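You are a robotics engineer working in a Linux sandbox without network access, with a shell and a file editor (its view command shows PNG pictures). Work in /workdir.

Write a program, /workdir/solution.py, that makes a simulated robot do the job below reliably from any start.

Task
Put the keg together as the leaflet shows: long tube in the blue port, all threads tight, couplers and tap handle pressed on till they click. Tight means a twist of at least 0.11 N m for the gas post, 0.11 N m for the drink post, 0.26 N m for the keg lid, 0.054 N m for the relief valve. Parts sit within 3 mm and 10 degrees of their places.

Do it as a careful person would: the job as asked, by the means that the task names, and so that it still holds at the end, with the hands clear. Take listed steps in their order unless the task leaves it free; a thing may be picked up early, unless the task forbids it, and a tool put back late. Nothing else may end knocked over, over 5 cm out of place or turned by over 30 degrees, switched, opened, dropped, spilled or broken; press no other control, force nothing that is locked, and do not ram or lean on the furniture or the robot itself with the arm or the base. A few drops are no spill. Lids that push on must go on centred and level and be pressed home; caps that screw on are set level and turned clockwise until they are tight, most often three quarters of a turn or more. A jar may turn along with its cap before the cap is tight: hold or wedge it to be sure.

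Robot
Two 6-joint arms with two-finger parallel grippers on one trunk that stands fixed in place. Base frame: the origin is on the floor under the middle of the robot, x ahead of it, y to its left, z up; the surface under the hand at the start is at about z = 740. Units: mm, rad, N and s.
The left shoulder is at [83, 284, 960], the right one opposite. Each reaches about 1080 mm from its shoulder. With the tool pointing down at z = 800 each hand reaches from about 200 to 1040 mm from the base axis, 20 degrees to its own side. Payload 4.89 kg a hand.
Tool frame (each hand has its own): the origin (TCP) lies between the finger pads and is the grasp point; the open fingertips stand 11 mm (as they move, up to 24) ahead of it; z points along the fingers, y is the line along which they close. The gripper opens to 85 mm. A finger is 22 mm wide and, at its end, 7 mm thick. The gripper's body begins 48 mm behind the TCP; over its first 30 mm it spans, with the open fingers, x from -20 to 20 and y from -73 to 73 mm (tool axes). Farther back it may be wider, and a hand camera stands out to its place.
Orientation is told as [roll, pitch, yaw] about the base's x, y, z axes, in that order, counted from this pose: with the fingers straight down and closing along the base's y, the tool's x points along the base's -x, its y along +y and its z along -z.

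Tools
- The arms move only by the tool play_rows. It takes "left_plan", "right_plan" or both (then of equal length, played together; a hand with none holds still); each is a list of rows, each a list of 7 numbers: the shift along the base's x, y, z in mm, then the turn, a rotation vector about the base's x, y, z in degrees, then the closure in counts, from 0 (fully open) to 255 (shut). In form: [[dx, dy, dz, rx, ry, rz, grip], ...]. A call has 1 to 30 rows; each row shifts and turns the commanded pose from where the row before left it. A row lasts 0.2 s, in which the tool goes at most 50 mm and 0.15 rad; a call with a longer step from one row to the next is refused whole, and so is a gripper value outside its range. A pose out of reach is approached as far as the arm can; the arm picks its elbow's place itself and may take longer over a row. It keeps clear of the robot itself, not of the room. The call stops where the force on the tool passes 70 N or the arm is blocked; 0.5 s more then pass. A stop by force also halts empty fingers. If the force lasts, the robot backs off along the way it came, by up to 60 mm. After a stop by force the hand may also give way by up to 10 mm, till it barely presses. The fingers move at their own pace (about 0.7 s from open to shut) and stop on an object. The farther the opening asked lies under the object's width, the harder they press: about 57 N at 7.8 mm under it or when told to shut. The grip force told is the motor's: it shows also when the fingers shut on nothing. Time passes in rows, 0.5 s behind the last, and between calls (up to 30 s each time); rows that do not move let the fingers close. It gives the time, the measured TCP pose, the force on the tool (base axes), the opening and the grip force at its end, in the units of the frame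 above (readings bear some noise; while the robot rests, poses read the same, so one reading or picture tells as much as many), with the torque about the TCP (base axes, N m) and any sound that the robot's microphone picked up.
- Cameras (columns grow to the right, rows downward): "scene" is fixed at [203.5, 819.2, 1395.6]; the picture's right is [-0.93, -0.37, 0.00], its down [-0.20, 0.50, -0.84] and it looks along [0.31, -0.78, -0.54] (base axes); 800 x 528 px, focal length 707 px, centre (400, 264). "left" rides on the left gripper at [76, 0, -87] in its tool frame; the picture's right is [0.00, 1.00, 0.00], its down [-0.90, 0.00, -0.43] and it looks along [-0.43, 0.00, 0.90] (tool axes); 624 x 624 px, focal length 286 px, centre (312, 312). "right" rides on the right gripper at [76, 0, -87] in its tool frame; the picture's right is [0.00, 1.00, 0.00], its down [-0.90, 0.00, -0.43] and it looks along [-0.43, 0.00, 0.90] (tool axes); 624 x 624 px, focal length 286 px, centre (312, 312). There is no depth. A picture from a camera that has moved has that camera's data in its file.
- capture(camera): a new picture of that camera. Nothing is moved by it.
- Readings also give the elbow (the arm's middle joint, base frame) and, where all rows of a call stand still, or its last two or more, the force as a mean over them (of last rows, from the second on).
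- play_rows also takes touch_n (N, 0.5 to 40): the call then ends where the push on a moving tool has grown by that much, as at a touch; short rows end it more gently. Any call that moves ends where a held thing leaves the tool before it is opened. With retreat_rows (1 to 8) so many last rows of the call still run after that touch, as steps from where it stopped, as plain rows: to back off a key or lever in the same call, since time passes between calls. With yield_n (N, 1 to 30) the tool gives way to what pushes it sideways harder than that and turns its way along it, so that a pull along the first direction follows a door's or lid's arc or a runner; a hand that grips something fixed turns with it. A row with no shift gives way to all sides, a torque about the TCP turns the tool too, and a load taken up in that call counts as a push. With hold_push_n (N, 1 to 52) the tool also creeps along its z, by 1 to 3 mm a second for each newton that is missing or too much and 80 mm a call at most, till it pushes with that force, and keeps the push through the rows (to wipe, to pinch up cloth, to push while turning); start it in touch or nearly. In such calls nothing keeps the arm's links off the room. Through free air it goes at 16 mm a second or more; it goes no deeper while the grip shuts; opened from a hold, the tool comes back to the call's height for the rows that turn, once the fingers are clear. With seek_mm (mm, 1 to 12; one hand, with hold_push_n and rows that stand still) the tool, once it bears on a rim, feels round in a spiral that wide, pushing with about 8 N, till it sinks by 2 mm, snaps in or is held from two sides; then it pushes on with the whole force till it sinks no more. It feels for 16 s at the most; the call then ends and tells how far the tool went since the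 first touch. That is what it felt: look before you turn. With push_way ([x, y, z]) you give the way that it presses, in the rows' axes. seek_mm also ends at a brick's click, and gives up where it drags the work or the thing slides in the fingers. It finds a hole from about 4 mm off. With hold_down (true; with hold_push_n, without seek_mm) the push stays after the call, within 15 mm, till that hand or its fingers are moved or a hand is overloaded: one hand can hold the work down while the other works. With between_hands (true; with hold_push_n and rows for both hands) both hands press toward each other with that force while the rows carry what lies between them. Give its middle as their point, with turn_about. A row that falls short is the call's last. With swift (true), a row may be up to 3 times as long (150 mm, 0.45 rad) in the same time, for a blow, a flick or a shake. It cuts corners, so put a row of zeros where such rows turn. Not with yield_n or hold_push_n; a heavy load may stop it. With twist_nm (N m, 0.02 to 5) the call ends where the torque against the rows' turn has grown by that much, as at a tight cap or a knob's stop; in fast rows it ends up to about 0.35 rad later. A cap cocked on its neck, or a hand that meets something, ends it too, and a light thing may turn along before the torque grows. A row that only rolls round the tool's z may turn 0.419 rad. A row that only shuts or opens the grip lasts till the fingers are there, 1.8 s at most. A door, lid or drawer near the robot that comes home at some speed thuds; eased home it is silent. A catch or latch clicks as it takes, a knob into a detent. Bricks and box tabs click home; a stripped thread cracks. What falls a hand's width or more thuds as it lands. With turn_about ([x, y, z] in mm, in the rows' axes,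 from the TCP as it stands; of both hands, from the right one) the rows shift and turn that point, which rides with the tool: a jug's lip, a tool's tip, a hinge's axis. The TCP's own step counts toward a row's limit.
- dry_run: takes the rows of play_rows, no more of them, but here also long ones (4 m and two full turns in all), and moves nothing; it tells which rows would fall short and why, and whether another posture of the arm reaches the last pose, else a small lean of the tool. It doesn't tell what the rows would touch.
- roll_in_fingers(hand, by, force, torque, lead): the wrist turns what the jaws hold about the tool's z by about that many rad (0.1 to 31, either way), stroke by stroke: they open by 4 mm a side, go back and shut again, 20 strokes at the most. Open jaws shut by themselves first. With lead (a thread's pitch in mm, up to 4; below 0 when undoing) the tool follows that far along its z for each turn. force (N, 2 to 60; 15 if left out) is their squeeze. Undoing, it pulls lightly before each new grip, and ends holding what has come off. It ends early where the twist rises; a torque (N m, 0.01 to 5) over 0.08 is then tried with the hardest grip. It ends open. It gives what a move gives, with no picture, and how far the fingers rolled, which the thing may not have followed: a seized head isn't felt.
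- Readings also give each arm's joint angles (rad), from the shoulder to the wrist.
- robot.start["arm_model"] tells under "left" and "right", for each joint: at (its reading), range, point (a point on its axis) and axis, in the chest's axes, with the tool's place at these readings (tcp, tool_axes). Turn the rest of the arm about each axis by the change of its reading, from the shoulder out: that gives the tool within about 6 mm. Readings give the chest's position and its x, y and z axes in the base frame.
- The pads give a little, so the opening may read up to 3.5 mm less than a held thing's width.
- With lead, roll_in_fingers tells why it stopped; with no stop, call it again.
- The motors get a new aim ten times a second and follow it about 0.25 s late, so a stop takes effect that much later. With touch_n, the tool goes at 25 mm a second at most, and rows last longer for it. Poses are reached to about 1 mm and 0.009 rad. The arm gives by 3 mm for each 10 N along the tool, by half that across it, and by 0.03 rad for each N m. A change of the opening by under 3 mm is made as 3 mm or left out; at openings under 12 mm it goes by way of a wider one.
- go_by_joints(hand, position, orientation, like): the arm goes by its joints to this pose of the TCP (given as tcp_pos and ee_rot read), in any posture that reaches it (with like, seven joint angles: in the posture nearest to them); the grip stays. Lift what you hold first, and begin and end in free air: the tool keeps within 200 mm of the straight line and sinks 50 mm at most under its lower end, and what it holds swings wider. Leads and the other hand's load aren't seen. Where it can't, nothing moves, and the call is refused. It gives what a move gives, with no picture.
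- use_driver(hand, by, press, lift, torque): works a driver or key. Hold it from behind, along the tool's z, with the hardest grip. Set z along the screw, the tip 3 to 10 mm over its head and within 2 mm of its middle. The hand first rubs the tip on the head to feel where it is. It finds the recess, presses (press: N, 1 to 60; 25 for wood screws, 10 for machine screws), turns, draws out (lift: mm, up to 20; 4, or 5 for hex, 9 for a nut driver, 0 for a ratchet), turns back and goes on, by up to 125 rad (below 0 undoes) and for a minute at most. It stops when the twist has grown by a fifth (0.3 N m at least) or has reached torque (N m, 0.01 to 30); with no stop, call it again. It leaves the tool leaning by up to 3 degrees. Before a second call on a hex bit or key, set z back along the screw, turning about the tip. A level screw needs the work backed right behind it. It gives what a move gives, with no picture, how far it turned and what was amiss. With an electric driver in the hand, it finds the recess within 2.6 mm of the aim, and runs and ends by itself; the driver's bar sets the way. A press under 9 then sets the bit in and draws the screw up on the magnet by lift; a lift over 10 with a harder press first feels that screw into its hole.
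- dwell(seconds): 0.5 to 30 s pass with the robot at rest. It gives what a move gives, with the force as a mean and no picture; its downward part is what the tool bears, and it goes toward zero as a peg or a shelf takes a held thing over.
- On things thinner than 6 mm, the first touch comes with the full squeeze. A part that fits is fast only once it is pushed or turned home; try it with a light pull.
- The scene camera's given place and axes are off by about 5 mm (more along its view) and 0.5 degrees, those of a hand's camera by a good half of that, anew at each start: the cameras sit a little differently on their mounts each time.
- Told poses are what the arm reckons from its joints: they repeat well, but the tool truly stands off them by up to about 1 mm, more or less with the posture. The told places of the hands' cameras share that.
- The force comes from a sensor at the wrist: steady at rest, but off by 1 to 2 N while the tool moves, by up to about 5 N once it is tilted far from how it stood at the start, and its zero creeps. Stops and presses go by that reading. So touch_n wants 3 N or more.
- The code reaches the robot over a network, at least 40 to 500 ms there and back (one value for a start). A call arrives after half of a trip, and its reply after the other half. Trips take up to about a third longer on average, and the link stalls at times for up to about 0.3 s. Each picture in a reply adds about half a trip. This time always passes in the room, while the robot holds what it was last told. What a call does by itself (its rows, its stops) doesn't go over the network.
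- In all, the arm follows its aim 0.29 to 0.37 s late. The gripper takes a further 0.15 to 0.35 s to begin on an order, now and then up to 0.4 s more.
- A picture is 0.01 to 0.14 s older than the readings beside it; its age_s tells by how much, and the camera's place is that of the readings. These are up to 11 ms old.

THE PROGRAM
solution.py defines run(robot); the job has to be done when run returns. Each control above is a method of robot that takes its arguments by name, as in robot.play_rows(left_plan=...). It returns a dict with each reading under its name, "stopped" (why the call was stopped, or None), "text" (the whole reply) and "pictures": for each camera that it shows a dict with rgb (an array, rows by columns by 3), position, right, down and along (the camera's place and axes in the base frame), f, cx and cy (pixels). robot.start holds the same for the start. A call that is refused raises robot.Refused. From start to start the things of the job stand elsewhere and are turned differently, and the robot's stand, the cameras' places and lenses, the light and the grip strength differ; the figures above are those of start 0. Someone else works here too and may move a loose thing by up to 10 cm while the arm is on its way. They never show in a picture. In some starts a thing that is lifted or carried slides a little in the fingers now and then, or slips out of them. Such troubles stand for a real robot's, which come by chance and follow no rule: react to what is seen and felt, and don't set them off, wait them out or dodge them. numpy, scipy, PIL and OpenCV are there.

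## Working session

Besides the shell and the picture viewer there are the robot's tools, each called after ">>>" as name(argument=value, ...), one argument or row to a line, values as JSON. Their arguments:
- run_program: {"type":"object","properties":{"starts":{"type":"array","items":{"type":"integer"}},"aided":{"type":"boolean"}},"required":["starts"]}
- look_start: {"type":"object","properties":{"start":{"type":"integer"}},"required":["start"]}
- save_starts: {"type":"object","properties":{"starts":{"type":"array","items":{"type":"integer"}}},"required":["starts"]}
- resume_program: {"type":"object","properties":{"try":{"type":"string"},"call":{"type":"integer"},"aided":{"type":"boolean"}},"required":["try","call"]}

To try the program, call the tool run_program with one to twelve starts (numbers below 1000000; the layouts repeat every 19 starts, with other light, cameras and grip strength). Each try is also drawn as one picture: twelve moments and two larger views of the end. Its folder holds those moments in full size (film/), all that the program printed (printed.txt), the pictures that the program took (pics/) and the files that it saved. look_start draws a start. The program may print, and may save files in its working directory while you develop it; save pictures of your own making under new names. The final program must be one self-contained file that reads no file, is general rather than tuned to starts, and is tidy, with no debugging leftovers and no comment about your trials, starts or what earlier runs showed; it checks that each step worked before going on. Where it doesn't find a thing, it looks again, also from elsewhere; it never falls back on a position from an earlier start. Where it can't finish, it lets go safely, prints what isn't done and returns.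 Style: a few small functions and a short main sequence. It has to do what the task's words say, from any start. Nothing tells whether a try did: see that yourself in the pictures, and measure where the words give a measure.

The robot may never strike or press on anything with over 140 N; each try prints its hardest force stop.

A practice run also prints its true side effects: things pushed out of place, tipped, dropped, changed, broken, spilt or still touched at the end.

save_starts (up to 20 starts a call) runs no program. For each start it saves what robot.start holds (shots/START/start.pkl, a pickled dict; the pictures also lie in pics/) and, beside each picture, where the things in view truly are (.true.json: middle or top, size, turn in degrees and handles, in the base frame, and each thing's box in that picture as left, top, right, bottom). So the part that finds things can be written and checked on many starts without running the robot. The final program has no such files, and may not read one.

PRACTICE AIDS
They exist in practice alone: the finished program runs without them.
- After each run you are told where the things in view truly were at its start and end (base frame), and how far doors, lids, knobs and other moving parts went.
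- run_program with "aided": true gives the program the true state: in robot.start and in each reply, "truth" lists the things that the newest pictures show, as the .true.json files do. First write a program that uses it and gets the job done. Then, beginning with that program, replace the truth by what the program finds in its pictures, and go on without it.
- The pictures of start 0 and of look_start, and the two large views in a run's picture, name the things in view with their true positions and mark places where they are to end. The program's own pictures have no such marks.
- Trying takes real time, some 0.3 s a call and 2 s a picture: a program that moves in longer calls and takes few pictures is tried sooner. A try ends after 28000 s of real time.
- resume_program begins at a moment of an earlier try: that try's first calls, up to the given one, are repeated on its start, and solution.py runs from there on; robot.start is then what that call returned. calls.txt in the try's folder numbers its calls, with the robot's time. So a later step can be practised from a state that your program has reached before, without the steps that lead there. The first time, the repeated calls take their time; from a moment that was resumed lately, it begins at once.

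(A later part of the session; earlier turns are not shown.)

View /workdir/view/a.png

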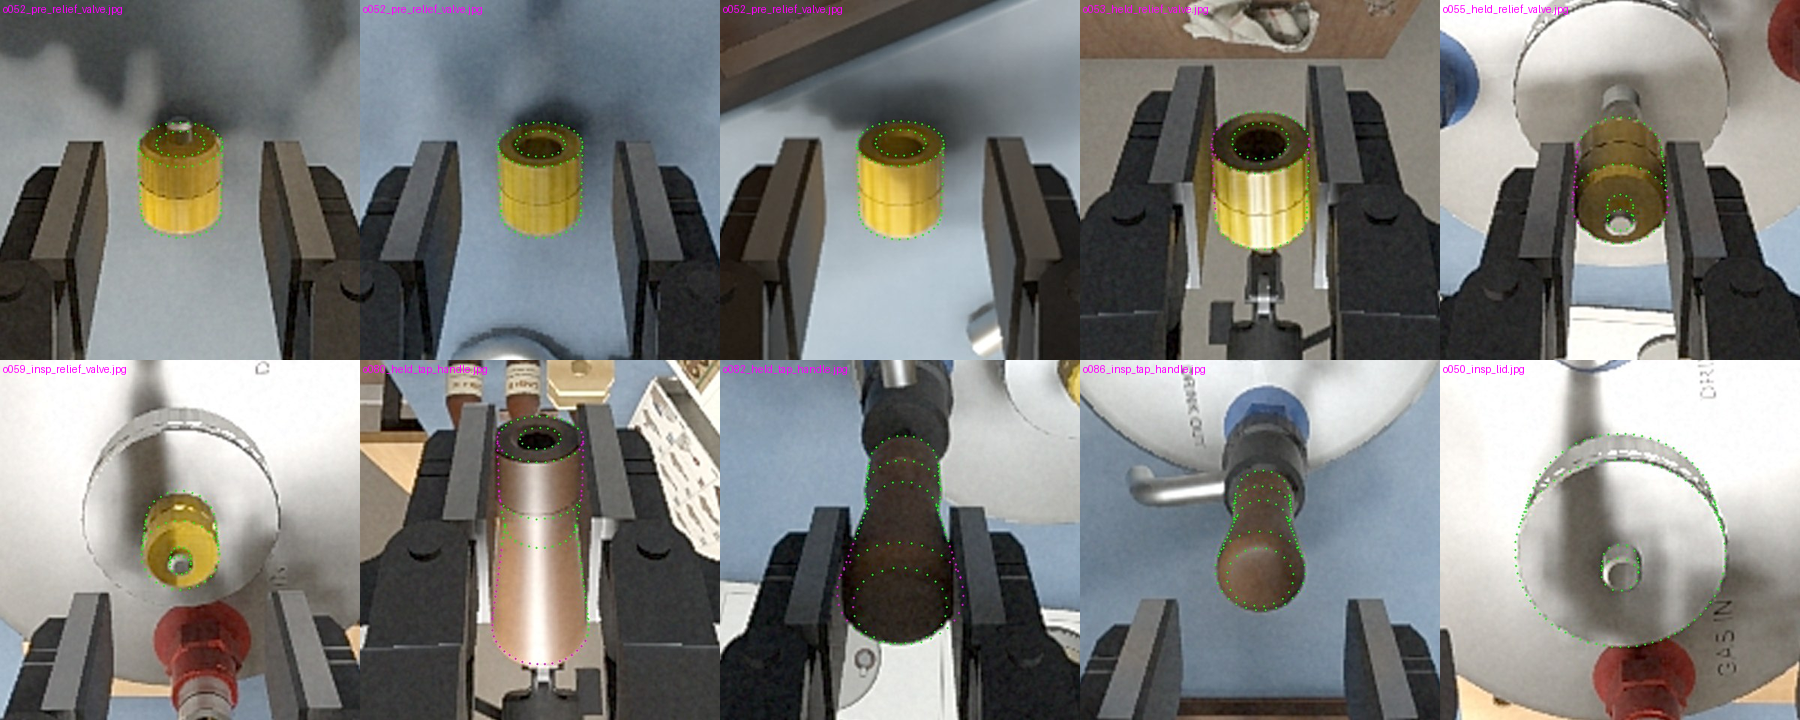

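```bash
cd /workdir; ls; wc -l src/*.py dev/*.py; cat src/a_geom.py src/b_fit.py
```

```text
__pycache__
dev
pics
runs
shots
solution.py
src
start0
view
    73 src/a_geom.py
   171 src/b_fit.py
    89 src/c_parts.py
   162 src/d_arm.py
   160 src/e_find.py
   172 src/f_bench.py
   244 src/g_work.py
    76 dev/base.py
    28 dev/base0.py
     7 dev/ed.py
    16 dev/lay.py
    18 dev/mont.py
    23 dev/ortho.py
    16 dev/t1.py
    19 dev/t10.py
    10 dev/t11.py
     9 dev/t12.py
    40 dev/t2.py
    27 dev/t3.py
    20 dev/t4.py
     6 dev/t5.py
     9 dev/t6.py
    19 dev/t7.py
    30 dev/t8.py
    23 dev/t9.py
    13 dev/u1.py
    21 dev/u2.py
    10 dev/u3.py
     7 dev/u4.py
    82 dev/util.py
    22 dev/x1.py
    82 dev/x2.py
    11 dev/x3.py
    21 dev/x4.py
    14 dev/x5.py
    10 dev/x6.py
    73 dev/x_common.py
    17 dev/y1.py
    30 dev/y2.py
    10 dev/y3.py
    45 dev/y_common.py
  1935 total
"""Assemble the tapped keg with two arms.  Lengths are in mm, forces in N, poses are 4 x 4 matrices."""
import copy
import functools
import itertools

import cv2
import numpy as np
from scipy import ndimage
from scipy.spatial.transform import Rotation

TABLE = 740.0
X, Y, Z = np.eye(3)
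inv = np.linalg.inv
norm = np.linalg.norm


# ---------------------------------------------------------------- poses

def shift(x=0.0, y=0.0, z=0.0):
    pose = np.eye(4)
    pose[:3, 3] = x, y, z
    return pose


def twist(move):
    """The pose that a shift and a rotation vector (six numbers) lead to."""
    pose = shift(*move[:3])
    pose[:3, :3] = cv2.Rodrigues(np.array(move[3:], float))[0]
    return pose


def turn(axis, degrees):
    return twist([0, 0, 0, *(np.radians(degrees) * axis)])


def rotvec(pose):
    return Rotation.from_matrix(pose[:3, :3]).as_rotvec()


def step_between(start, end):
    """The shift and the rotation vector, in the base's axes, that lead from one pose to another."""
    return np.r_[end[:3, 3] - start[:3, 3], rotvec(end @ inv(start))]


def stepped(pose, step):
    moved = twist([0, 0, 0, *step[3:]]) @ pose
    moved[:3, 3] = pose[:3, 3] + step[:3]
    return moved


def apply(pose, points):
    return np.asarray(points) @ pose[:3, :3].T + pose[:3, 3]


def about(point, rotation):
    return shift(*point) @ rotation @ shift(*-np.asarray(point))


def raised(pose, height):
    return shift(z=height) @ pose


def heading(vector):
    return np.degrees(np.arctan2(vector[1], vector[0]))


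def grid(*axes):
    return np.stack(np.meshgrid(*axes, indexing="ij"), -1).reshape(-1, len(axes)).astype(float)


def tool_down(place, yaw=0.0):
    return shift(*place) @ turn(Z, yaw) @ turn(Y, 180)


# ---------------------------------------------------------------- shapes and how they are fitted to pictures

class Lathe:
    """A turned solid, given by its outline as (radius, height) corners, counter-clockwise."""
    CELL = 0.2

    def __init__(self, outline, pose=np.eye(4), lines=()):
        self.outline, self.pose, self.drawn = np.array(outline, float), pose, True
        self.circles = [c for c in [*outline, *lines] if c[0] > 0]
        self.flanks = [(a, b) for a, b in zip(outline, outline[1:]) if b[1] - a[1] >= 2]
        self.low = self.outline[:, 1].min() - 1
        cells = np.round((self.outline - [0, self.low]) / self.CELL).astype(np.int32)
        solid = cv2.fillPoly(np.zeros(cells.max(0)[::-1] + 3, np.uint8), [cells], 1)
        self.core = cv2.erode(solid, np.ones((3, 3))).astype(bool)

    def contains(self, points):
        p = apply(inv(self.pose), points)
        row = np.clip((p[..., 2] - self.low) / self.CELL + 0.5, 0, self.core.shape[0] - 1)
        column = np.minimum(np.hypot(p[..., 0], p[..., 1]) / self.CELL + 0.5, self.core.shape[1] - 1)
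        return self.core[row.astype(int), column.astype(int)]

    def edges(self, eye, gap):
        """Points and tangents of the rims, and of the flanks' outlines as seen from the eye."""
        eye = apply(inv(self.pose), eye)
        points, tangents = [], []
        for r, h in self.circles:
            a = np.linspace(0, 2 * np.pi, int(np.clip(2 * np.pi * r / gap, 12, 90)), endpoint=False)
            points.append(np.c_[r * np.cos(a), r * np.sin(a), h + 0 * a])
            tangents.append(np.c_[-np.sin(a), np.cos(a), 0 * a])
        for (r0, h0), (r1, h1) in self.flanks:
            cosine = (r0 + (r1 - r0) / (h1 - h0) * (eye[2] - h0)) / max(np.hypot(*eye[:2]), 1e-6)
            count = int(np.clip((h1 - h0) / gap, 2, 40))
            for side in (-1, 1) if abs(cosine) < 1 else ():
                a = np.arctan2(eye[1], eye[0]) + side * np.arccos(cosine)
                foot, head = (np.array([r * np.cos(a), r * np.sin(a), h]) for r, h in ((r0, h0), (r1, h1)))
                points.append(foot + np.outer((np.arange(count) + 0.5) / count, head - foot))
                tangents.append(np.tile((head - foot) / norm(head - foot), (count, 1)))
        return apply(self.pose, np.vstack(points)), np.vstack(tangents) @ self.pose[:3, :3].T


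class Nut(Lathe):
    """A six-sided ring with one of its flats towards x."""

    def __init__(self, bore, flat, height):
        super().__init__([(bore, 0), (flat, 0), (flat, height), (bore, height)])
        a = np.radians(np.arange(30, 400, 60))
        low, high = (np.c_[np.cos(a), np.sin(a), 0 * a] * flat / np.cos(a[0]) + [0, 0, z] for z in (0, height))
        self.lines = [*zip(low, low[1:]), *zip(high, high[1:]), *zip(low[1:], high[1:])]
        self.circles, self.flanks = [(bore, 0)], []

    def edges(self, eye, gap):
        points, tangents = ([a] for a in super().edges(eye, gap))
        for start, end in apply(self.pose, self.lines):
            points.append(np.linspace(start, end, int(norm(end - start) / gap) + 3)[1:-1])
            tangents.append(np.tile((end - start) / norm(end - start), (len(points[-1]), 1)))
        return np.vstack(points), np.vstack(tangents)


def placed(shape, pose, drawn=True):
    """A shape (a list of solids) moved to a pose.  One that is not drawn has no edges and only hides others."""
    solids = [copy.copy(solid) for solid in shape]
    for solid in solids:
        solid.pose, solid.drawn = pose @ solid.pose, drawn
    return solids


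def skin(shape, pose):
    """Points all over a shape's outside."""
    eyes = apply(inv(pose), [500 * X, 500 * Y, 500 * Z + 1])
    return apply(pose, np.vstack([solid.edges(eye, 2)[0] for solid in shape for eye in eyes]))


SIGHT = np.r_[0.6:8:0.8, 9:30:2, 32:110:5]


def visible_edges(shape, eye, gap):
    points, tangents = (np.vstack(a) for a in zip(*(solid.edges(eye, gap) for solid in shape if solid.drawn)))
    rays = (eye - points) / norm(eye - points, axis=1, keepdims=True)
    path = points[:, None] + SIGHT[:, None] * rays[:, None]
    seen = ~np.any([solid.contains(path).any(1) for solid in shape], 0)
    return points[seen], tangents[seen]


class View:
    """One picture of a hand camera.  `camera` is the pose that the robot tells for it."""

    def __init__(self, picture):
        self.rgb = picture["rgb"]
        self.image = cv2.GaussianBlur(self.rgb.astype(np.float32), (0, 0), 0.7)
        self.focal, self.centre = picture["f"], np.array([picture["cx"], picture["cy"]]) - 0.5
        self.camera = shift(*picture["position"])
        axes = np.array([picture["right"], picture["down"], picture["along"]]).T
        self.camera[:3, :3] = Rotation.from_matrix(axes).as_matrix()
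        self.usable = np.pad(np.ones(np.subtract(self.rgb.shape[:2], 6), np.uint8), 3)

    def pixels(self, points):
        """Where points given in the camera's frame fall in the picture."""
        return self.centre + self.focal * points[..., :2] / np.maximum(points[..., 2:], 1.0)

    def ignore(self, points):
        """Leave out the pixels that a body with these corners (in the base frame) covers."""
        outline = cv2.convexHull(np.int32(np.round(self.pixels(apply(inv(self.camera), points)))))
        cv2.fillConvexPoly(self.usable, outline, 0)


def sample(image, pixels):
    flat = pixels.reshape(-1, pixels.shape[-2], 2).astype(np.float32)
    values = cv2.remap(image, flat, None, cv2.INTER_LINEAR)
    return values.reshape(pixels.shape[:-1] + image.shape[2:])


def match_edges(view, shape, pose, span):
    """Pair the edges of a shape (posed in the camera's frame) with the picture's edges within `span` pixels."""
    points, tangents = visible_edges(shape, inv(pose)[:3, 3], 2.5 * norm(pose[:3, 3]) / view.focal)
    at = view.pixels(apply(pose, points))
    along = view.pixels(apply(pose, points + 0.1 * tangents)) - at
    along /= norm(along, axis=1, keepdims=True) + 1e-9
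    across = along[:, ::-1] * [1, -1]
    steps = np.arange(-span - 1, span + 1.01, 0.5)
    comb = at[:, None, None] + steps[:, None, None] * across[:, None, None] + [[-1], [0], [1]] * along[:, None, None]
    colours = sample(view.image, comb.reshape(len(at), -1, 2)).reshape(len(at), -1, 3, 3).mean(2)
    slope = norm(colours[:, 2:] - colours[:, :-2], axis=2)
    level = colours[:, 2:-2].mean(2) + 25
    before, here, after = slope[:, :-2], slope[:, 1:-1], slope[:, 2:]
    strength = np.where((here >= before) & (here > after), here / (here + 0.12 * level), 0)
    offsets = steps[2:-2] + 0.25 * (before - after) / np.minimum(before - 2 * here + after, -1e-6)
    merit = strength * np.exp(-(steps[2:-2] / span) ** 2)
    best = np.arange(len(at)), merit.argmax(1)
    offset = np.clip(offsets[best], -span, span)
    keep = sample(view.usable, at[None])[0] > 0
    return points[keep], across[keep], (at + offset[:, None] * across)[keep], strength[best][keep], offset[keep]


def fit(shape, views, place, spread, spans=(4, 3, 2, 1.5, 1.5), start=None):
    """Find the numbers x for which place(x, view), the shape's pose in each camera's frame, suits the pictures.

    `spread` tells how far each number is expected to lie from zero.  Gives x and the share of edges that agree.
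    """
    spread = np.array(spread, float)
    x = np.zeros(len(spread)) if start is None else np.array(start, float)
    for span in spans:
        matches = [match_edges(view, shape, place(x, view), span) for view in views]
        strength = np.concatenate([m[3] for m in matches])

        def misses(x):
            return np.concatenate([((view.pixels(apply(place(x, view), m[0])) - m[2]) * m[1]).sum(1)
                                   for view, m in zip(views, matches)])

        miss = misses(x)
        slopes = np.array([(misses(x + step) - miss) / 1e-3 for step in np.diag(spread * 1e-3)]).T
        step = np.zeros(len(x))
        for _ in range(4):
            weight = strength ** 2 / (1 + ((miss + slopes @ step) / (0.3 * span)) ** 2)
            step = -np.linalg.solve(slopes.T * weight @ slopes + np.eye(len(x)), slopes.T @ (weight * miss) + x / spread)
        x = x + step * spread
    agree = strength * np.exp(-0.5 * ((miss + slopes @ step) / 0.7) ** 2)
    return x, agree.sum() / (len(agree) + 5)



def search(shape, views, place, spread, strides):
    """Like `fit`, but a fit that begins a stride away in one of the first numbers takes over if it is clearly better."""
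    best = fit(shape, views, place, spread)
    strides = [sign * size * way for size, way in zip(strides, np.eye(len(spread))) if size for sign in (-1, 1)]
    for _ in range(3 if strides else 0):
        rival = max((fit(shape, views, place, spread, start=best[0] + stride) for stride in strides), key=lambda r: r[1])
        if rival[1] < best[1] + 0.025:
            break
        best = rival
    return best
```

```bash
cd /workdir; cat src/c_parts.py src/d_arm.py
```

```text
# ---------------------------------------------------------------- the keg and its parts (z runs up each part from its foot)

def rod(start, end, radius):
    """A round bar between two points of a part's x-z plane."""
    (x0, z0), (x1, z1) = start, end
    length, lean = np.hypot(x1 - x0, z1 - z0), np.degrees(np.arctan2(x1 - x0, z1 - z0))
    return Lathe([(0, 0), (radius, 0), (radius, length), (0, length)], shift(x0, 0, z0) @ turn(Y, lean))


def tube(length):
    head = length - 10
    return [Lathe([(0, 0), (4, 0), (4, head), (7, head), (7, length), (5.3, length), (5.3, head + 2), (0, head + 2)])]


KEG_TOP, PORT_TOP, NECK_TOP, KEG_RADIUS = 125.0, 141.5, 147.0, 88.5
BLUE, RED = 62.1, -62.1                      # the ports' places along the keg's x
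KEG = [Lathe([(0, 0), (87, 0), (87, 121), (83.5, KEG_TOP), (23.9, KEG_TOP), (23.9, NECK_TOP), (19.9, NECK_TOP - 1),
              (19.9, 0.5), (0, 0.5)])]
KEG += [Lathe([(5.4, 100), (7.9, 100), (7.9, PORT_TOP), (5.4, PORT_TOP)], shift(x), [(18, KEG_TOP)]) for x in (BLUE, RED)]
POPPET = [Lathe([(0, 0), (4.3, 0), (4.3, 22.5), (2.5, 22.5), (2.5, 27), (0, 27)], lines=[(4.3, 18.5)])]
POST = [Lathe([(0, 14), (10.3, 14), (10.3, 26.5), (8, 26.5), (8, 42), (4.5, 42), (4.5, 30), (0, 30)], lines=[(8, 34.5)]),
        Nut(9, 11.6, 14)]
GASKET = [Lathe([(15.7, 0), (19.3, 0), (19.3, 7), (24, 7), (24, 10), (15.7, 10)])]
LID = [Lathe([(25, 0), (28.5, 0), (28.3, 22), (4.8, 22), (4.8, 30), (0, 30), (0, 17), (25, 17)])]
VALVE = [Lathe([(5.8, 0), (10, 0), (10, 20), (2.6, 20), (2.6, 25), (0, 25), (0, 11), (5.8, 11)])]
COUPLER = [(9, 0), (15.4, 0), (15.4, 16), (12.8, 16), (12.8, 42), (10.5, 44)]
GAS_COUPLER = [Lathe(COUPLER + [(0, 44), (0, 18), (9, 18)]), rod((10, 33), (30.5, 33), 3.4)]
TAP_COUPLER = [Lathe(COUPLER + [(3, 44), (3, 55), (0, 55), (0, 18), (9, 18)]),
               rod((10, 30), (37, 30), 4.3), rod((40.5, 27), (47, 12.5), 4.2)]
HANDLE = [Lathe([(4, 0), (8.5, 0), (8.5, 13), (7.4, 21), (11, 49), (8, 52), (0, 52), (0, 12), (4, 12)])]



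def lying(height, droop=0, roll=0):
    """The pose of a part on its side; `height` is that of the middle of its foot."""
    return shift(z=height) @ turn(Y, 90 + droop) @ turn(Z, roll)


class Kind:
    """What is known about a part beforehand.

    tint: its redness, blueness and brightness against the mat.  mark: the place on its axis whose level shows it best.
    rests: how it stands or lies.  top: where the fingertips reach when it is held from above, and its width there.
    foot: how far up the fingers reach when it is held from the side, and its width there.  wall: for a ring, the
    radius at which it is pinched.
    """

    def __init__(self, name, shape, tint, mark, rests, top, foot, wall=0):
        self.name, self.shape, self.tint, self.mark, self.rests = name, shape, np.array(tint), mark, rests
        self.top, self.foot, self.wall = top, foot, wall
        self.length = shape[0].outline[:, 1].max()
        self.round, self.spouted = len(shape) == 1, len(shape) > 1 and not isinstance(shape[1], Nut)


STEEL, UPRIGHT = (0.12, -0.12, 0.1), np.eye(4)
LONG_TUBE = Kind("long tube", tube(139), STEEL, 139, [shift(z=4)], (131, 14), (85, 8))
SHORT_TUBE = Kind("short tube", tube(57), STEEL, 57, [UPRIGHT], (49, 14), (38, 8))
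SPRUNG_POPPET = Kind("poppet", POPPET, (0.16, -0.24, 0.2), 22.5, [UPRIGHT], (13, 8.6), (10.5, 8.6))
DRINK_POST = Kind("drink post", POST, (-0.2, 0.22, -0.1), 13, [lying(11.5, 3)], (15, 21), (12, 27))
GAS_POST = Kind("gas post", POST, (0.76, -0.21, -0.2), 13, [lying(11.5, 3)], (15, 21), (12, 27))
NECK_GASKET = Kind("gasket", GASKET, (0.52, -0.63, 0.05), 10, [UPRIGHT], (5.5, 12), (0, 0), wall=17.6)
KEG_LID = Kind("lid", LID, (0.12, -0.11, 0.45), 22, [UPRIGHT], (10, 57), (9, 57))
RELIEF_VALVE = Kind("relief valve", VALVE, (0.27, -0.87, 0), 10, [lying(10)], (10.5, 20), (8, 20))
GREY_COUPLER = Kind("gas coupler", GAS_COUPLER, (0.14, -0.14, 0.05), 22,
                    [lying(16.4, 4, -68), lying(16.4, 4, 68)], (20, 26), (15, 30))
BLACK_COUPLER = Kind("tap coupler", TAP_COUPLER, (0.14, -0.14, -0.6), 22,
                     [lying(16.4, 4, -72), lying(16.4, 4, 72)], (20, 26), (15, 30))
TAP_HANDLE = Kind("tap handle", HANDLE, (0.37, -0.35, -0.3), 26, [lying(8.6, -3)], (30, 22), (16, 17.5))


class Step:
    """A part's place on the keg.  The heights are those of its foot: on meeting the keg, at rest on it, and home."""

    def __init__(self, kind, x, meets, rests, home=None, thread=None, spin=0):
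        self.kind, self.x, self.meets, self.rests, self.home = kind, x, meets, rests, home or rests
        self.thread, self.spin = thread, spin                # a thread's pitch, and the twist (N m) that is tight

    def pose(self, height):
        return shift(self.x, 0, height) @ turn(Z, self.spin)


STEPS = [Step(LONG_TUBE, BLUE, 142, 12.8), Step(SHORT_TUBE, RED, 142, 94.8),
         Step(SPRUNG_POPPET, BLUE, 152, 143), Step(SPRUNG_POPPET, RED, 152, 143),
         Step(DRINK_POST, BLUE, 170, 133, 129, thread=(1.5, 0.11)), Step(GAS_POST, RED, 170, 133, 129, thread=(1.5, 0.11)),
         Step(NECK_GASKET, 0, 147, 140), Step(KEG_LID, 0, 150, 143, 134, thread=(3, 0.26)),
         Step(RELIEF_VALVE, 0, 164, 160, 155.5, thread=(1.5, 0.054)),
         Step(GREY_COUPLER, RED, 171, 157.7, 155.7, spin=90), Step(BLACK_COUPLER, BLUE, 171, 157.7, 155.7, spin=-90),
         Step(TAP_HANDLE, BLUE, 211, 201.7, 200)]
# ---------------------------------------------------------------- one arm

CRUISE = 1055.0                                              # the hands cross the table at this height
PLAY = np.array([0.5, 0.5, 0.5, 0.0045, 0.0045, 0.0045])     # how closely they follow their aim


class Trouble(Exception):
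    """Something did not go as planned."""


def reach_of_tips(opening):
    """How far the fingertips stand ahead of the TCP."""
    return 10.6 + 55 * (np.cos(np.arcsin(opening / 114.3 - 0.091)) - 0.757)


class Arm:
    JOINTS = [0, 1, 3, 4, 5, 6]

    def __init__(self, robot, name):
        self.robot, self.name = robot, name
        self.side = 1 if name == "left" else -1
        model, chest = robot.start["arm_model"][name], robot.start["chest position"]
        self.rest, self.limits, self.pivots, self.axes = (
            np.array(model[key], float)[self.JOINTS] for key in ("at", "range", "point", "axis"))
        self.pivots += chest
        self.axes /= norm(self.axes, axis=1, keepdims=True)
        self.tool = shift(*np.add(model["tcp"], chest))
        self.tool[:3, :3] = Rotation.from_matrix(np.transpose(model["tool_axes"])).as_matrix()
        self.mount = np.eye(4)           # how the camera sits off its told place
        self.aim, self.counts = None, 0
        self.sounds = []
        self.read(robot.start)

    def read(self, reply):
        """Take in a reply.  The aim is the pose last commanded, which the tool follows only to within a small step."""
        self.reply = reply
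        self.pose = shift(*reply[self.name + "_tcp_pos"])
        self.pose[:3, :3] = Rotation.from_euler("xyz", reply[self.name + "_ee_rot"]).as_matrix() * [-1, 1, -1]
        self.force = np.array(reply[self.name + "_wrist_force"], float)
        self.torque = reply[self.name + "_moment"][2]
        self.width, self.squeeze = reply[self.name + "_gripper_width"], reply[self.name + "_grasp_force"]
        self.sounds.append(str(reply.get("heard")))
        self.joints = np.array(reply[self.name + "_joint angles"], float)[self.JOINTS]
        lag = np.zeros(6) if self.aim is None or reply.get("stopped") else step_between(self.pose, self.aim)
        self.aim = stepped(self.pose, np.clip(lag, -PLAY, PLAY))
        return reply

    def forward(self, joints):
        """The tool's pose, and each joint's pivot and axis, at these angles."""
        pose, pivots, axes = np.eye(4), [], []
        for pivot, axis, angle in zip(self.pivots, self.axes, joints - self.rest):
            pivots.append(apply(pose, pivot))
            axes.append(pose[:3, :3] @ axis)
            pose = pose @ shift(*pivot) @ twist([0, 0, 0, *(angle * axis)]) @ shift(*-pivot)
        return pose @ self.tool, np.array(pivots), np.array(axes)

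    def solve(self, target):
        """Joint angles for a pose in the arm's usual posture, or None."""
        joints = self.rest.copy()
        for _ in range(40):
            pose, pivots, axes = self.forward(joints)
            miss = step_between(pose, target) / [300, 300, 300, 1, 1, 1]
            if norm(miss) < 1e-3:
                joints[5] = (joints[5] + np.pi) % (2 * np.pi) - np.pi
                inside = np.all((joints > self.limits[:, 0] + 0.05) & (joints < self.limits[:, 1] - 0.05))
                return joints if inside else None
            slopes = np.c_[np.cross(axes, pose[:3, 3] - pivots) / 300, axes].T
            change = slopes.T @ np.linalg.solve(slopes @ slopes.T + 1e-3 * np.eye(6), miss)
            joints += change * min(1, 0.6 / np.abs(change).max())
        return None

    def rows_to(self, target, pace, count=1):
        """Rows that take the TCP along a straight line while the wrist turns the way its joints allow."""
        whole = step_between(self.aim, target)
        count = int(np.ceil(max(count, norm(whole[:3]) / pace, norm(whole[3:]) / 0.13)))
        turns = [whole[3:] / count] * count
        if norm(whole[3:]) > 0.3:
            goal = self.solve(target)
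            if goal is None:
                raise Trouble(f"the {self.name} arm cannot reach its goal")
            count = max(count, int(np.ceil(np.abs(goal - self.joints)[3:].sum() / 0.13)))
            between = [self.forward(joints)[0] for joints in np.linspace(self.joints, goal, count + 1)[1:-1]]
            turns = [step_between(a, b)[3:] for a, b in zip([self.aim, *between], [*between, target])]
            if max(map(norm, turns)) > 0.145:
                return self.rows_to(target, pace, count + 3)
        return [[*whole[:3] / count, *np.degrees(angles), self.counts] for angles in turns]

    def can_travel(self, target):
        """Whether the way across and down to a pose is in reach and clear of the robot itself."""
        above = raised(target, max(0, CRUISE - target[2, 3]))
        goal = self.solve(above)
        if goal is None:
            return False
        midway = self.forward((self.joints + goal) / 2)[0]
        midway[:3, 3] = (self.aim + above)[:3, 3] / 2
        steps = [step_between(a, b) for a, b in itertools.pairwise([self.aim, midway, above, target])]
        rows = [[*step[:3].tolist(), *np.degrees(step[3:]).tolist(), self.counts] for step in steps]
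        return "fall short" not in self.robot.dry_run(**{self.name + "_plan": rows})["text"]

    def play(self, rows, **options):
        """Play rows; tells why they were stopped, if they were."""
        for first in range(0, len(rows), 30):
            plan = [[float(value) for value in row] for row in rows[first:first + 30]]
            for row in plan:
                self.aim = stepped(self.aim, [*row[:3], *np.radians(row[3:6])])
            if self.read(self.robot.play_rows(**{self.name + "_plan": plan}, **options))["stopped"]:
                return self.reply["stopped"]
        return None

    def move(self, target, pace=40):
        """Go to a pose through free air."""
        for _ in range(3):
            if np.all(np.abs(step_between(self.pose, target)) < 1.2 * PLAY):
                return
            stop = self.play(self.rows_to(target, pace))
            if stop:
                raise Trouble(f"the {self.name} arm was stopped: {stop}")
        if norm(self.pose[:3, 3] - target[:3, 3]) > 3:
            raise Trouble(f"the {self.name} arm fell short of its goal")

    def feel(self, target, newtons, pace=5):
        """Go towards a pose until something is touched; tells whether it was."""
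        return self.play(self.rows_to(target, pace), touch_n=newtons) is not None

    def jaws(self, opening):
        self.counts = int(np.clip(round(255 * (1 - opening / 85)), 0, 255))
        self.play([[0, 0, 0, 0, 0, 0, self.counts]])

    def look(self):
        view = View(self.robot.capture(camera=self.name)["pictures"][self.name])
        view.camera = view.camera @ self.mount
        for box in gripper_boxes(self.width)[:-2]:
            view.ignore(apply(self.pose, grid(*box)))
        return view

    def lower(self, target, what, pace=5):
        """Go to a pose close to things, touching nothing."""
        if self.feel(target, 6, pace) and norm(self.pose[:3, 3] - target[:3, 3]) > 2.5:
            raise Trouble(f"the fingers met something at the {what}")

    def travel(self, target, height=CRUISE):
        """Go up to a height, across and down to a pose."""
        height = max(height, target[2, 3], self.pose[2, 3])
        self.move(raised(self.aim, height - self.aim[2, 3]))
        self.move(raised(target, height - target[2, 3]))
        self.move(target)

    def park(self):
        self.travel(tool_down([420, 560 * self.side, CRUISE]))


def gripper_boxes(opening):
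    """The gripper and its camera as boxes in the tool's frame: ranges along x, y and z."""
    tip, pad = reach_of_tips(opening), opening / 2
    boxes = []
    for side in (-1, 1):
        boxes += [((-11.5, 11.5), (side * (pad - 0.5), side * (pad + 8)), (tip - 38, tip)),
                  ((-14, 14), (side * pad, side * (pad + 28)), (tip - 58, tip - 36)),
                  ((-20, 20), (side * min(pad, 8), side * (pad / 3 + 59)), (-90, -48)),
                  ((-20, 20), (side * (pad - 2), side * (pad + 14)), (-55, tip - 44))]
    return boxes + [((-38, 38), (-45, 45), (-150, -58)), ((-45, 45), (-45, 45), (-250, -150)),
                    ((40, 100), (-30, 30), (-130, -78))]
```

```bash
cd /workdir; cat src/e_find.py src/f_bench.py
```

```text
# ---------------------------------------------------------------- finding things in the pictures

CORNER, SIZE = np.array([140.0, -620.0]), (760, 1060)     # the plan of the table, one pixel to the millimetre
WIDE = (10, 8, 6, 4, 3, 2, 1.5, 1.5)


def plan(view, image, level):
    """An image of a view, laid out on the level plane at this height: rows run along x, columns along y."""
    lens = np.array([[view.focal, 0, view.centre[0]], [0, view.focal, view.centre[1]], [0, 0, 1]])
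    warp = lens @ (inv(view.camera) @ shift(*CORNER, level))[:3, [1, 0, 3]]
    return cv2.warpPerspective(image, warp, SIZE[::-1], flags=cv2.INTER_LINEAR | cv2.WARP_INVERSE_MAP)


def cells(points):
    """The rows and columns of the plan that lie under points."""
    return tuple(np.clip(np.round(np.asarray(points)[..., :2] - CORNER).astype(int), 0, np.subtract(SIZE, 1)).T)


def near(points, distance):
    """The part of the plan within a distance of what some points enclose."""
    outline = cv2.convexHull(np.int32(np.c_[cells(points)[::-1]]))
    free = cv2.fillConvexPoly(np.ones(SIZE, np.uint8), outline, 0)
    return cv2.distanceTransform(free, cv2.DIST_L2, cv2.DIST_MASK_PRECISE) <= distance


def study(view):
    """Give a view its tints (redness, blueness and brightness against the mat, which is the bluest large thing in
    sight) and a weight for each pixel that favours the ones which look straight down."""
    colour = np.log(view.image + 8) @ np.float32([[1, 0, 1 / 3], [-1, -1, 1 / 3], [0, 1, 1 / 3]])
    spots = view.pixels(apply(inv(view.camera), grid(np.arange(220, 800, 8), np.arange(-500, 300, 8), [TABLE])))[None]
    seen = sample(colour, spots)[sample(view.usable, spots) > 0]
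    blue = seen @ [-1, 1, 0]
    view.tints = colour - np.median(seen[blue >= np.percentile(blue, 70)], 0)
    rows, columns = np.indices(view.usable.shape)
    rays = np.dstack([columns - view.centre[0], rows - view.centre[1], 0 * rows + view.focal]) @ view.camera[:3, :3].T
    view.steep = np.float32(np.exp(-5 * (rays[..., 0] ** 2 + rays[..., 1] ** 2) / np.minimum(rays[..., 2], -1) ** 2))
    return view


def likeness(tint, wanted):
    """From 1 where a tint is as wanted to 0 where it is far from that."""
    red, blue = wanted[:2] / (wanted[:2] @ wanted[:2])
    scales = np.array([[red, blue, 0], [blue, -red, 0], [0, 0, 1]]) / [0.45, 0.3, 0.4]
    misses = (tint - np.float32(wanted)) @ np.float32(scales)
    return np.exp(-0.5 * np.einsum("...i,...i", misses, misses))


def mosaic(views, level):
    """What the views agree on at one height: the edges' directions (as doubled angles), and the tints."""
    total, weights = np.zeros(SIZE + (5,), np.float32), np.full(SIZE + (1,), 0.02, np.float32)
    for view in views:
        image, weight = plan(view, np.log(view.image + 25), level), plan(view, view.steep * view.usable, level)[..., None]
        gx, gy = (cv2.Sobel(image, cv2.CV_32F, dx, 1 - dx, scale=1 / 8) for dx in (0, 1))
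        xx, xy, yy = (np.einsum("ijk,ijk->ij", a, b) for a, b in ((gx, gx), (gx, gy), (gy, gy)))
        edges = np.dstack([xx - yy, 2 * xy]) / (xx + yy + 0.03 ** 2)[..., None]
        total += weight * np.dstack([edges, plan(view, view.tints, level)])
        weights += weight
    return np.split(total / weights, [2], axis=2)


def stencil(shape, pose, level):
    """Three kernels for a shape seen from above: its edges near one height as `mosaic` gives them, and its body."""
    points, tangents = visible_edges(shape, apply(inv(pose), [0, 0, 600]), 0.7)
    points, tangents = apply(pose, points), tangents @ pose[:3, :3].T
    weight = np.exp(-((points[:, 2] - level) / 8) ** 2) * norm(tangents[:, :2], axis=1)
    angle = 2 * np.arctan2(tangents[:, 0], -tangents[:, 1])
    half = int(np.abs(points[:, :2]).max()) + 11
    across = np.arange(-half, half + 1)
    edges = np.zeros((len(across), len(across), 2), np.float32)
    np.add.at(edges, tuple(np.round(points[:, :2] + half).astype(int).T),
              weight[:, None] * np.c_[np.cos(angle), np.sin(angle)] / weight.sum())
    room = apply(inv(pose), grid(across, across, level + np.arange(-6, 16, 1.5)))
    body = np.any([solid.contains(room) for solid in shape], 0).reshape(len(across), len(across), -1).any(2)
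    gap = ndimage.distance_transform_edt(~body)
    around = (gap > 4) & (gap < 10)
    return cv2.split(np.dstack([cv2.GaussianBlur(edges, (0, 0), 0.8), body / body.sum() - around / around.sum()]))


def guesses(kind, views, rests, region):
    """The poses in a region of the plan that suit a part's outline and tint, the likeliest first."""
    window = ndimage.find_objects(np.uint8(ndimage.maximum_filter(region, 161)))[0]
    corner, found = CORNER + [side.start for side in window], []
    for rest in rests:
        mark = apply(rest, [0, 0, kind.mark])
        rest = shift(*-mark[:2]) @ rest
        edges, tint = (layer[window] for layer in mosaic(views, TABLE + mark[2]))
        layers = [*cv2.split(edges), likeness(tint, kind.tint)]
        best = best_yaw = np.zeros(edges.shape[:2])
        for yaw in [0] if kind.round and abs(rest[2, 2]) > 0.99 else range(0, 360, 12):
            cosine, sine, contrast = (cv2.filter2D(layer, -1, kernel) for layer, kernel
                                      in zip(layers, stencil(kind.shape, turn(Z, yaw) @ rest, mark[2])))
            score = (cosine + sine) * np.sqrt(np.maximum(contrast, 0) + 0.04)
            best, best_yaw = np.maximum(best, score), np.where(score > best, yaw, best_yaw)
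        for at in map(tuple, np.argwhere((best == ndimage.maximum_filter(best, 25)) & (best > 0.02) & region[window])):
            found.append((best[at], shift(*corner + at, TABLE) @ turn(Z, best_yaw[at]) @ rest))
    return sorted(found, key=lambda guess: -guess[0])


def refine(shape, pose, views, spread, strides=()):
    """Fit a pose to the views.  `spread`: how far it may be off along, and in rad about, the base's axes."""
    x, agreement = search(shape, views, lambda x, view: inv(view.camera) @ stepped(pose, x), spread, strides)
    return stepped(pose, x), agreement


def refine_on_table(kind, pose, views, strides=()):
    spin = 0.003 if kind.round and abs(pose[2, 2]) > 0.99 else 0.15
    return refine(kind.shape, pose, views, [2, 2, 0.3, 0.003, 0.003, spin], strides)


def locate(kind, views, rests, region, strides=()):
    """The poses at which a part may be, each with its merit, the best first."""
    found = []
    for score, pose in guesses(kind, views, rests, region)[:6]:
        mark = apply(pose, [[[0, 0, kind.mark]]])
        seeing = sorted(views, key=lambda view: -sample(view.steep * view.usable, view.pixels(apply(inv(view.camera), mark))).sum())
        pose, agreement = refine_on_table(kind, pose, seeing[:4], strides)
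        found.append((score * agreement, pose))
    return sorted(found, key=lambda guess: -guess[0])


def find_keg(views):
    """The keg's rough pose: its place from the rims on its top, its turn from the blue and the red disc."""
    edges, tint = mosaic(views, TABLE + KEG_TOP)
    x, y = np.indices((181, 181)) - 90
    angle, radius = np.arctan2(y, x), np.hypot(x, y)
    rims = np.exp(-((radius - 85) / 3) ** 2) + np.exp(-((radius - 22) / 3) ** 2)
    score = sum(cv2.filter2D(edges[..., i], -1, rims * wave(2 * angle)) for i, wave in enumerate((np.cos, np.sin)))
    centre = CORNER + np.unravel_index(np.argmax(score), SIZE)
    blue, spots = tint @ [-1, 1, 0], grid(*[range(-28, 29)] * 2, [0])
    disc, around = norm(spots, axis=1) < 18, norm(spots, axis=1) > 20

    def suits(pose):
        ports = [blue[cells(apply(pose, spots + [x, 0, 0]))] for x in (BLUE, RED)]
        return np.diff([port[around].mean() - port[disc].mean() for port in ports])[0]

    return max((shift(*centre, TABLE) @ turn(Z, yaw) for yaw in range(0, 360, 2)), key=suits)


def bare_mat(view):
    red, blue, bright = cv2.split(cv2.blur(view.tints, (3, 3)))
    mask = (abs(red - blue) < 0.15) & (abs(red + blue) < 0.09) & (bright > -1.3) & (view.image.max(2) < 240)
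    labels, _ = ndimage.label(ndimage.binary_opening(mask & (view.usable > 0), iterations=2))
    return np.uint8((labels > 0) & (np.bincount(labels.ravel())[labels] > 1500))


def carve(views, keg):
    """The mat's extent on the plan, and how high things may stand on each spot.

    Wherever a view shows bare mat, the air on the way to it is free.  Near and to the left of the mat all is low.
    """
    mats = [bare_mat(view) for view in views]
    heights = np.full(SIZE, 280, np.float32)
    for level in [*range(272, 60, -8), *range(60, -1, -4)]:
        heights[np.any([plan(view, mat, TABLE + level) for view, mat in zip(views, mats)], 0)] = level
    row, column = cells(keg[:3, 3])
    front = max(np.flatnonzero((heights[:row] == 0).mean(1) < 0.15), default=0)
    left = column + min(np.flatnonzero((heights[:, column:] == 0).mean(0) < 0.05), default=SIZE[1])
    mat = np.zeros(SIZE, bool)
    mat[front + 12:, :left - 12] = True
    return mat, TABLE + np.where(mat, heights, np.clip(2 * ndimage.distance_transform_edt(~mat) - 60, 0, 60))

# ---------------------------------------------------------------- the table, and where the hands have room

GAPE, SQUEEZE = 12.0, 5.5          # how much wider than a part the fingers open, and how much narrower they close


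class Loose:
    """A part that is not yet on the keg: where it was seen and, while it is held, by which arm and how."""

    def __init__(self, kind, pose):
        self.kind, self.pose = kind, pose
        self.arm = self.grip = None                      # the grip is the part's pose in the tool's frame


class Bench:
    """The two arms and what is known about the table."""

    def __init__(self, robot):
        self.arms = [Arm(robot, "left"), Arm(robot, "right")]
        self.built = list(KEG)           # the solids of the keg as far as it is put together
        self.loose = []
        self.keg = self.mat = self.ground = None

    def other(self, arm):
        return self.arms[arm is self.arms[0]]

    def park(self):
        for arm in self.arms:
            arm.park()

    def survey(self, kinds):
        """Look the whole table over: the keg, parts of these kinds, and all that is in the way."""
        views = {arm: sweep(arm) for arm in self.arms}
        self.keg = find_keg(sum(views.values(), []))
        for arm in self.arms:
            self.calibrate(arm, views[arm])
        views = sum(views.values(), [])
        for view in views:
            view.ignore(skin(KEG[:1], self.keg))
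        self.mat, self.ground = carve(views, self.keg)
        taken = near(self.keg[:3, 3], KEG_RADIUS)
        self.ground[near(self.keg[:3, 3], KEG_RADIUS + 8)] = TABLE
        self.loose = []
        for kind in sorted(set(kinds), key=lambda kind: (-kind.top[1], kind.name)):
            for merit, pose in locate(kind, views, kind.rests, self.mat & ~taken)[:kinds.count(kind)]:
                self.loose.append(Loose(kind, pose))
                taken |= near(skin(kind.shape, pose), 4)
                if kind is not LONG_TUBE:
                    self.ground[near(skin(kind.shape, pose), 12)] = TABLE

    def calibrate(self, arm, far_views):
        """Find the keg and the camera's true seat on the gripper together, from views all round the keg."""
        top, views = skin(self.built, self.keg)[:, 2].max(), []
        for yaw, height in ((0, 115), (0, 50), (90, 50), (-90, 50), (-165, 50)):
            arm.travel(tool_down([*self.keg[:2, 3], top + height], arm.side * yaw), 0 if views else CRUISE)
            views.append(arm.look())
        arm.park()

        def keg(x):
            return self.keg @ twist([x[6], x[7], 0, 0, 0, x[8]])

        x, agreement = fit(self.built, views, lambda x, view: inv(view.camera @ twist(x[:6])) @ keg(x),
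                           [3, 3, 3, 0.006, 0.006, 0.006, 5, 5, 0.05], WIDE)
        if agreement < 0.25:
            raise Trouble("the keg is not where it was seen")
        arm.mount, self.keg = arm.mount @ twist(x[:6]), keg(x)
        for view in far_views:
            view.camera = view.camera @ twist(x[:6])

    def heights(self, but=None):
        """How high things stand on the plan, leaving out one loose part."""
        heights = self.ground.copy()
        heights[near(self.keg[:3, 3], KEG_RADIUS)] = TABLE + KEG_TOP
        things = [(part.kind.shape, part.pose) for part in self.loose if part is not but]
        for shape, pose in things + [(self.built, self.keg)]:
            points = skin(shape, pose)
            np.maximum.at(heights, cells(points), points[:, 2])
        return heights


def sweep(arm):
    """Views of the arm's side of the table from above; the farthest look back from over the leaflets."""
    views = []
    for y, xs in zip((90, 280) if arm.side > 0 else (-100, -290, -480), itertools.cycle((1, -1))):
        for x in (300, 460, 620, 790)[::xs]:
            arm.travel(tool_down([x, y, CRUISE], -150 * arm.side * (x > 700)))
            views.append(study(arm.look()))
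    arm.park()
    return views


def spread_out(heights, margin):
    return cv2.dilate(np.float32(heights), cv2.getStructuringElement(cv2.MORPH_ELLIPSE, (2 * margin + 1,) * 2))


@functools.cache
def gripper_points(opening):
    return np.vstack([grid(*(np.linspace(*ends, int(abs(ends[1] - ends[0]) / 7) + 2) for ends in box))
                      for box in gripper_boxes(opening)])


def is_clear(points, heights):
    return np.all(points[:, 2] > heights[cells(points)])


def arm_is_clear(arm, pose, heights):
    """Whether the arm reaches a pose with its forearm and wrist clear of all that stands on the table."""
    joints = arm.solve(pose)
    if joints is None:
        return False
    _, (_, _, elbow, forearm, wrist, _), axes = arm.forward(joints)
    ball = grid(*[np.linspace(-1, 1, 15)] * 2, [-0.2])
    ball = ball[norm(ball, axis=1) < 1]
    ball[:, 2] = -np.sqrt(1 - ball[:, 0] ** 2 - ball[:, 1] ** 2)
    links = [(elbow, forearm + 0.1 * (forearm - elbow)), (forearm, wrist + 20 * axes[3] * np.sign(axes[3] @ (wrist - forearm))),
             (wrist, apply(pose, [0, 0, -243]))]
    middles = np.vstack([np.linspace(*link, 12) for link in links])
    return is_clear((middles[:, None] + 52 * ball).reshape(-1, 3), heights)


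def stands(pose):
    return pose[2, 2] > 0.9


def from_above(kind, yaw=0, lean=0):
    """The tool's pose, in the part's frame, that holds it by its top."""
    tips, width = kind.top
    return turn(Z, yaw) @ about([0, 0, tips + 3], turn(Y, lean)) @ tool_down([0, kind.wall, tips + reach_of_tips(width)])


def from_the_side(kind, pose, flip, lean, roll):
    """The tool's pose that holds a lying part by its foot, with the fingertips just above the table."""
    edge, width = kind.foot
    middle, tip = apply(pose, [0, 0, edge - 11]), reach_of_tips(width)
    tool = tool_down(middle, heading(pose[:3, 2]) + flip) @ turn(X, roll) @ turn(Y, lean)
    corners = apply(tool, grid((-11.5, 11.5), (-width / 2 - 15, width / 2 + 15), [tip]))
    return tool @ shift(z=(TABLE + 1.5 - corners[:, 2].min()) / tool[2, 2])


def takings(kind, grip):
    """The ways, in the part's frame, in which a second hand can take it by its top without touching the first."""
    low, high = np.sort(gripper_boxes(kind.foot[1])).T.swapaxes(1, 2)
    for yaw in (90, -90, 60, -60, 120, -120, 0, 180) if not kind.spouted else (0, 180):
        points = apply(grip @ from_above(kind, yaw), gripper_points(kind.top[1] + GAPE))[:, None]
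        if not np.all((points > low) & (points < high), 2).any():
            yield from_above(kind, yaw)


def grasps(kind, pose):
    """The ways to take a part, each with its cost."""
    if stands(pose):
        yaws = heading(pose[:3, 0]) - np.array([0, 180]) if kind.spouted else range(-180, 180, 15)
        for yaw, lean in itertools.product(yaws, (0, -8, 8, -16, 16, -24, 24)):
            yield abs(yaw) / 30 + abs(lean), pose @ from_above(kind, yaw - heading(pose[:3, 0]), lean)
    else:
        for flip, lean, roll in itertools.product((0, 180), (0, -7, 7, -14, 14, -22, 22), (0, -5, 5, -10, 10, -15, 15)):
            yield 3 * (flip > 0) + abs(lean) + 1.5 * abs(roll), from_the_side(kind, pose, flip, lean, roll)


def choose_grasp(bench, part):
    """The arm and tool pose that take a part most simply with room to spare, and the part's width there."""
    kind, pose, heights = part.kind, part.pose, bench.heights(but=part)
    width = (kind.top if stands(pose) else kind.foot)[1]
    rooms = {margin: spread_out(heights, margin) for margin in (12, 7, 3)}
    options = [(cost + 2 * (12 - margin) + max(0, -arm.side * pose[1, 3] / 8), arm, margin, tool)
               for cost, tool in grasps(kind, pose) for arm in bench.arms for margin in rooms]
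    for cost, arm, margin, tool in sorted(options, key=lambda option: option[0]):
        if (all(is_clear(apply(tool @ shift(z=-back), gripper_points(width + GAPE)), rooms[margin]) for back in (0, 40, 80))
                and arm_is_clear(arm, tool, rooms[3]) and (stands(pose) or list(takings(kind, inv(tool) @ pose)))
                and arm.can_travel(tool)):
            return arm, tool, width
    raise Trouble(f"there is no room for a hand at the {kind.name}")
```

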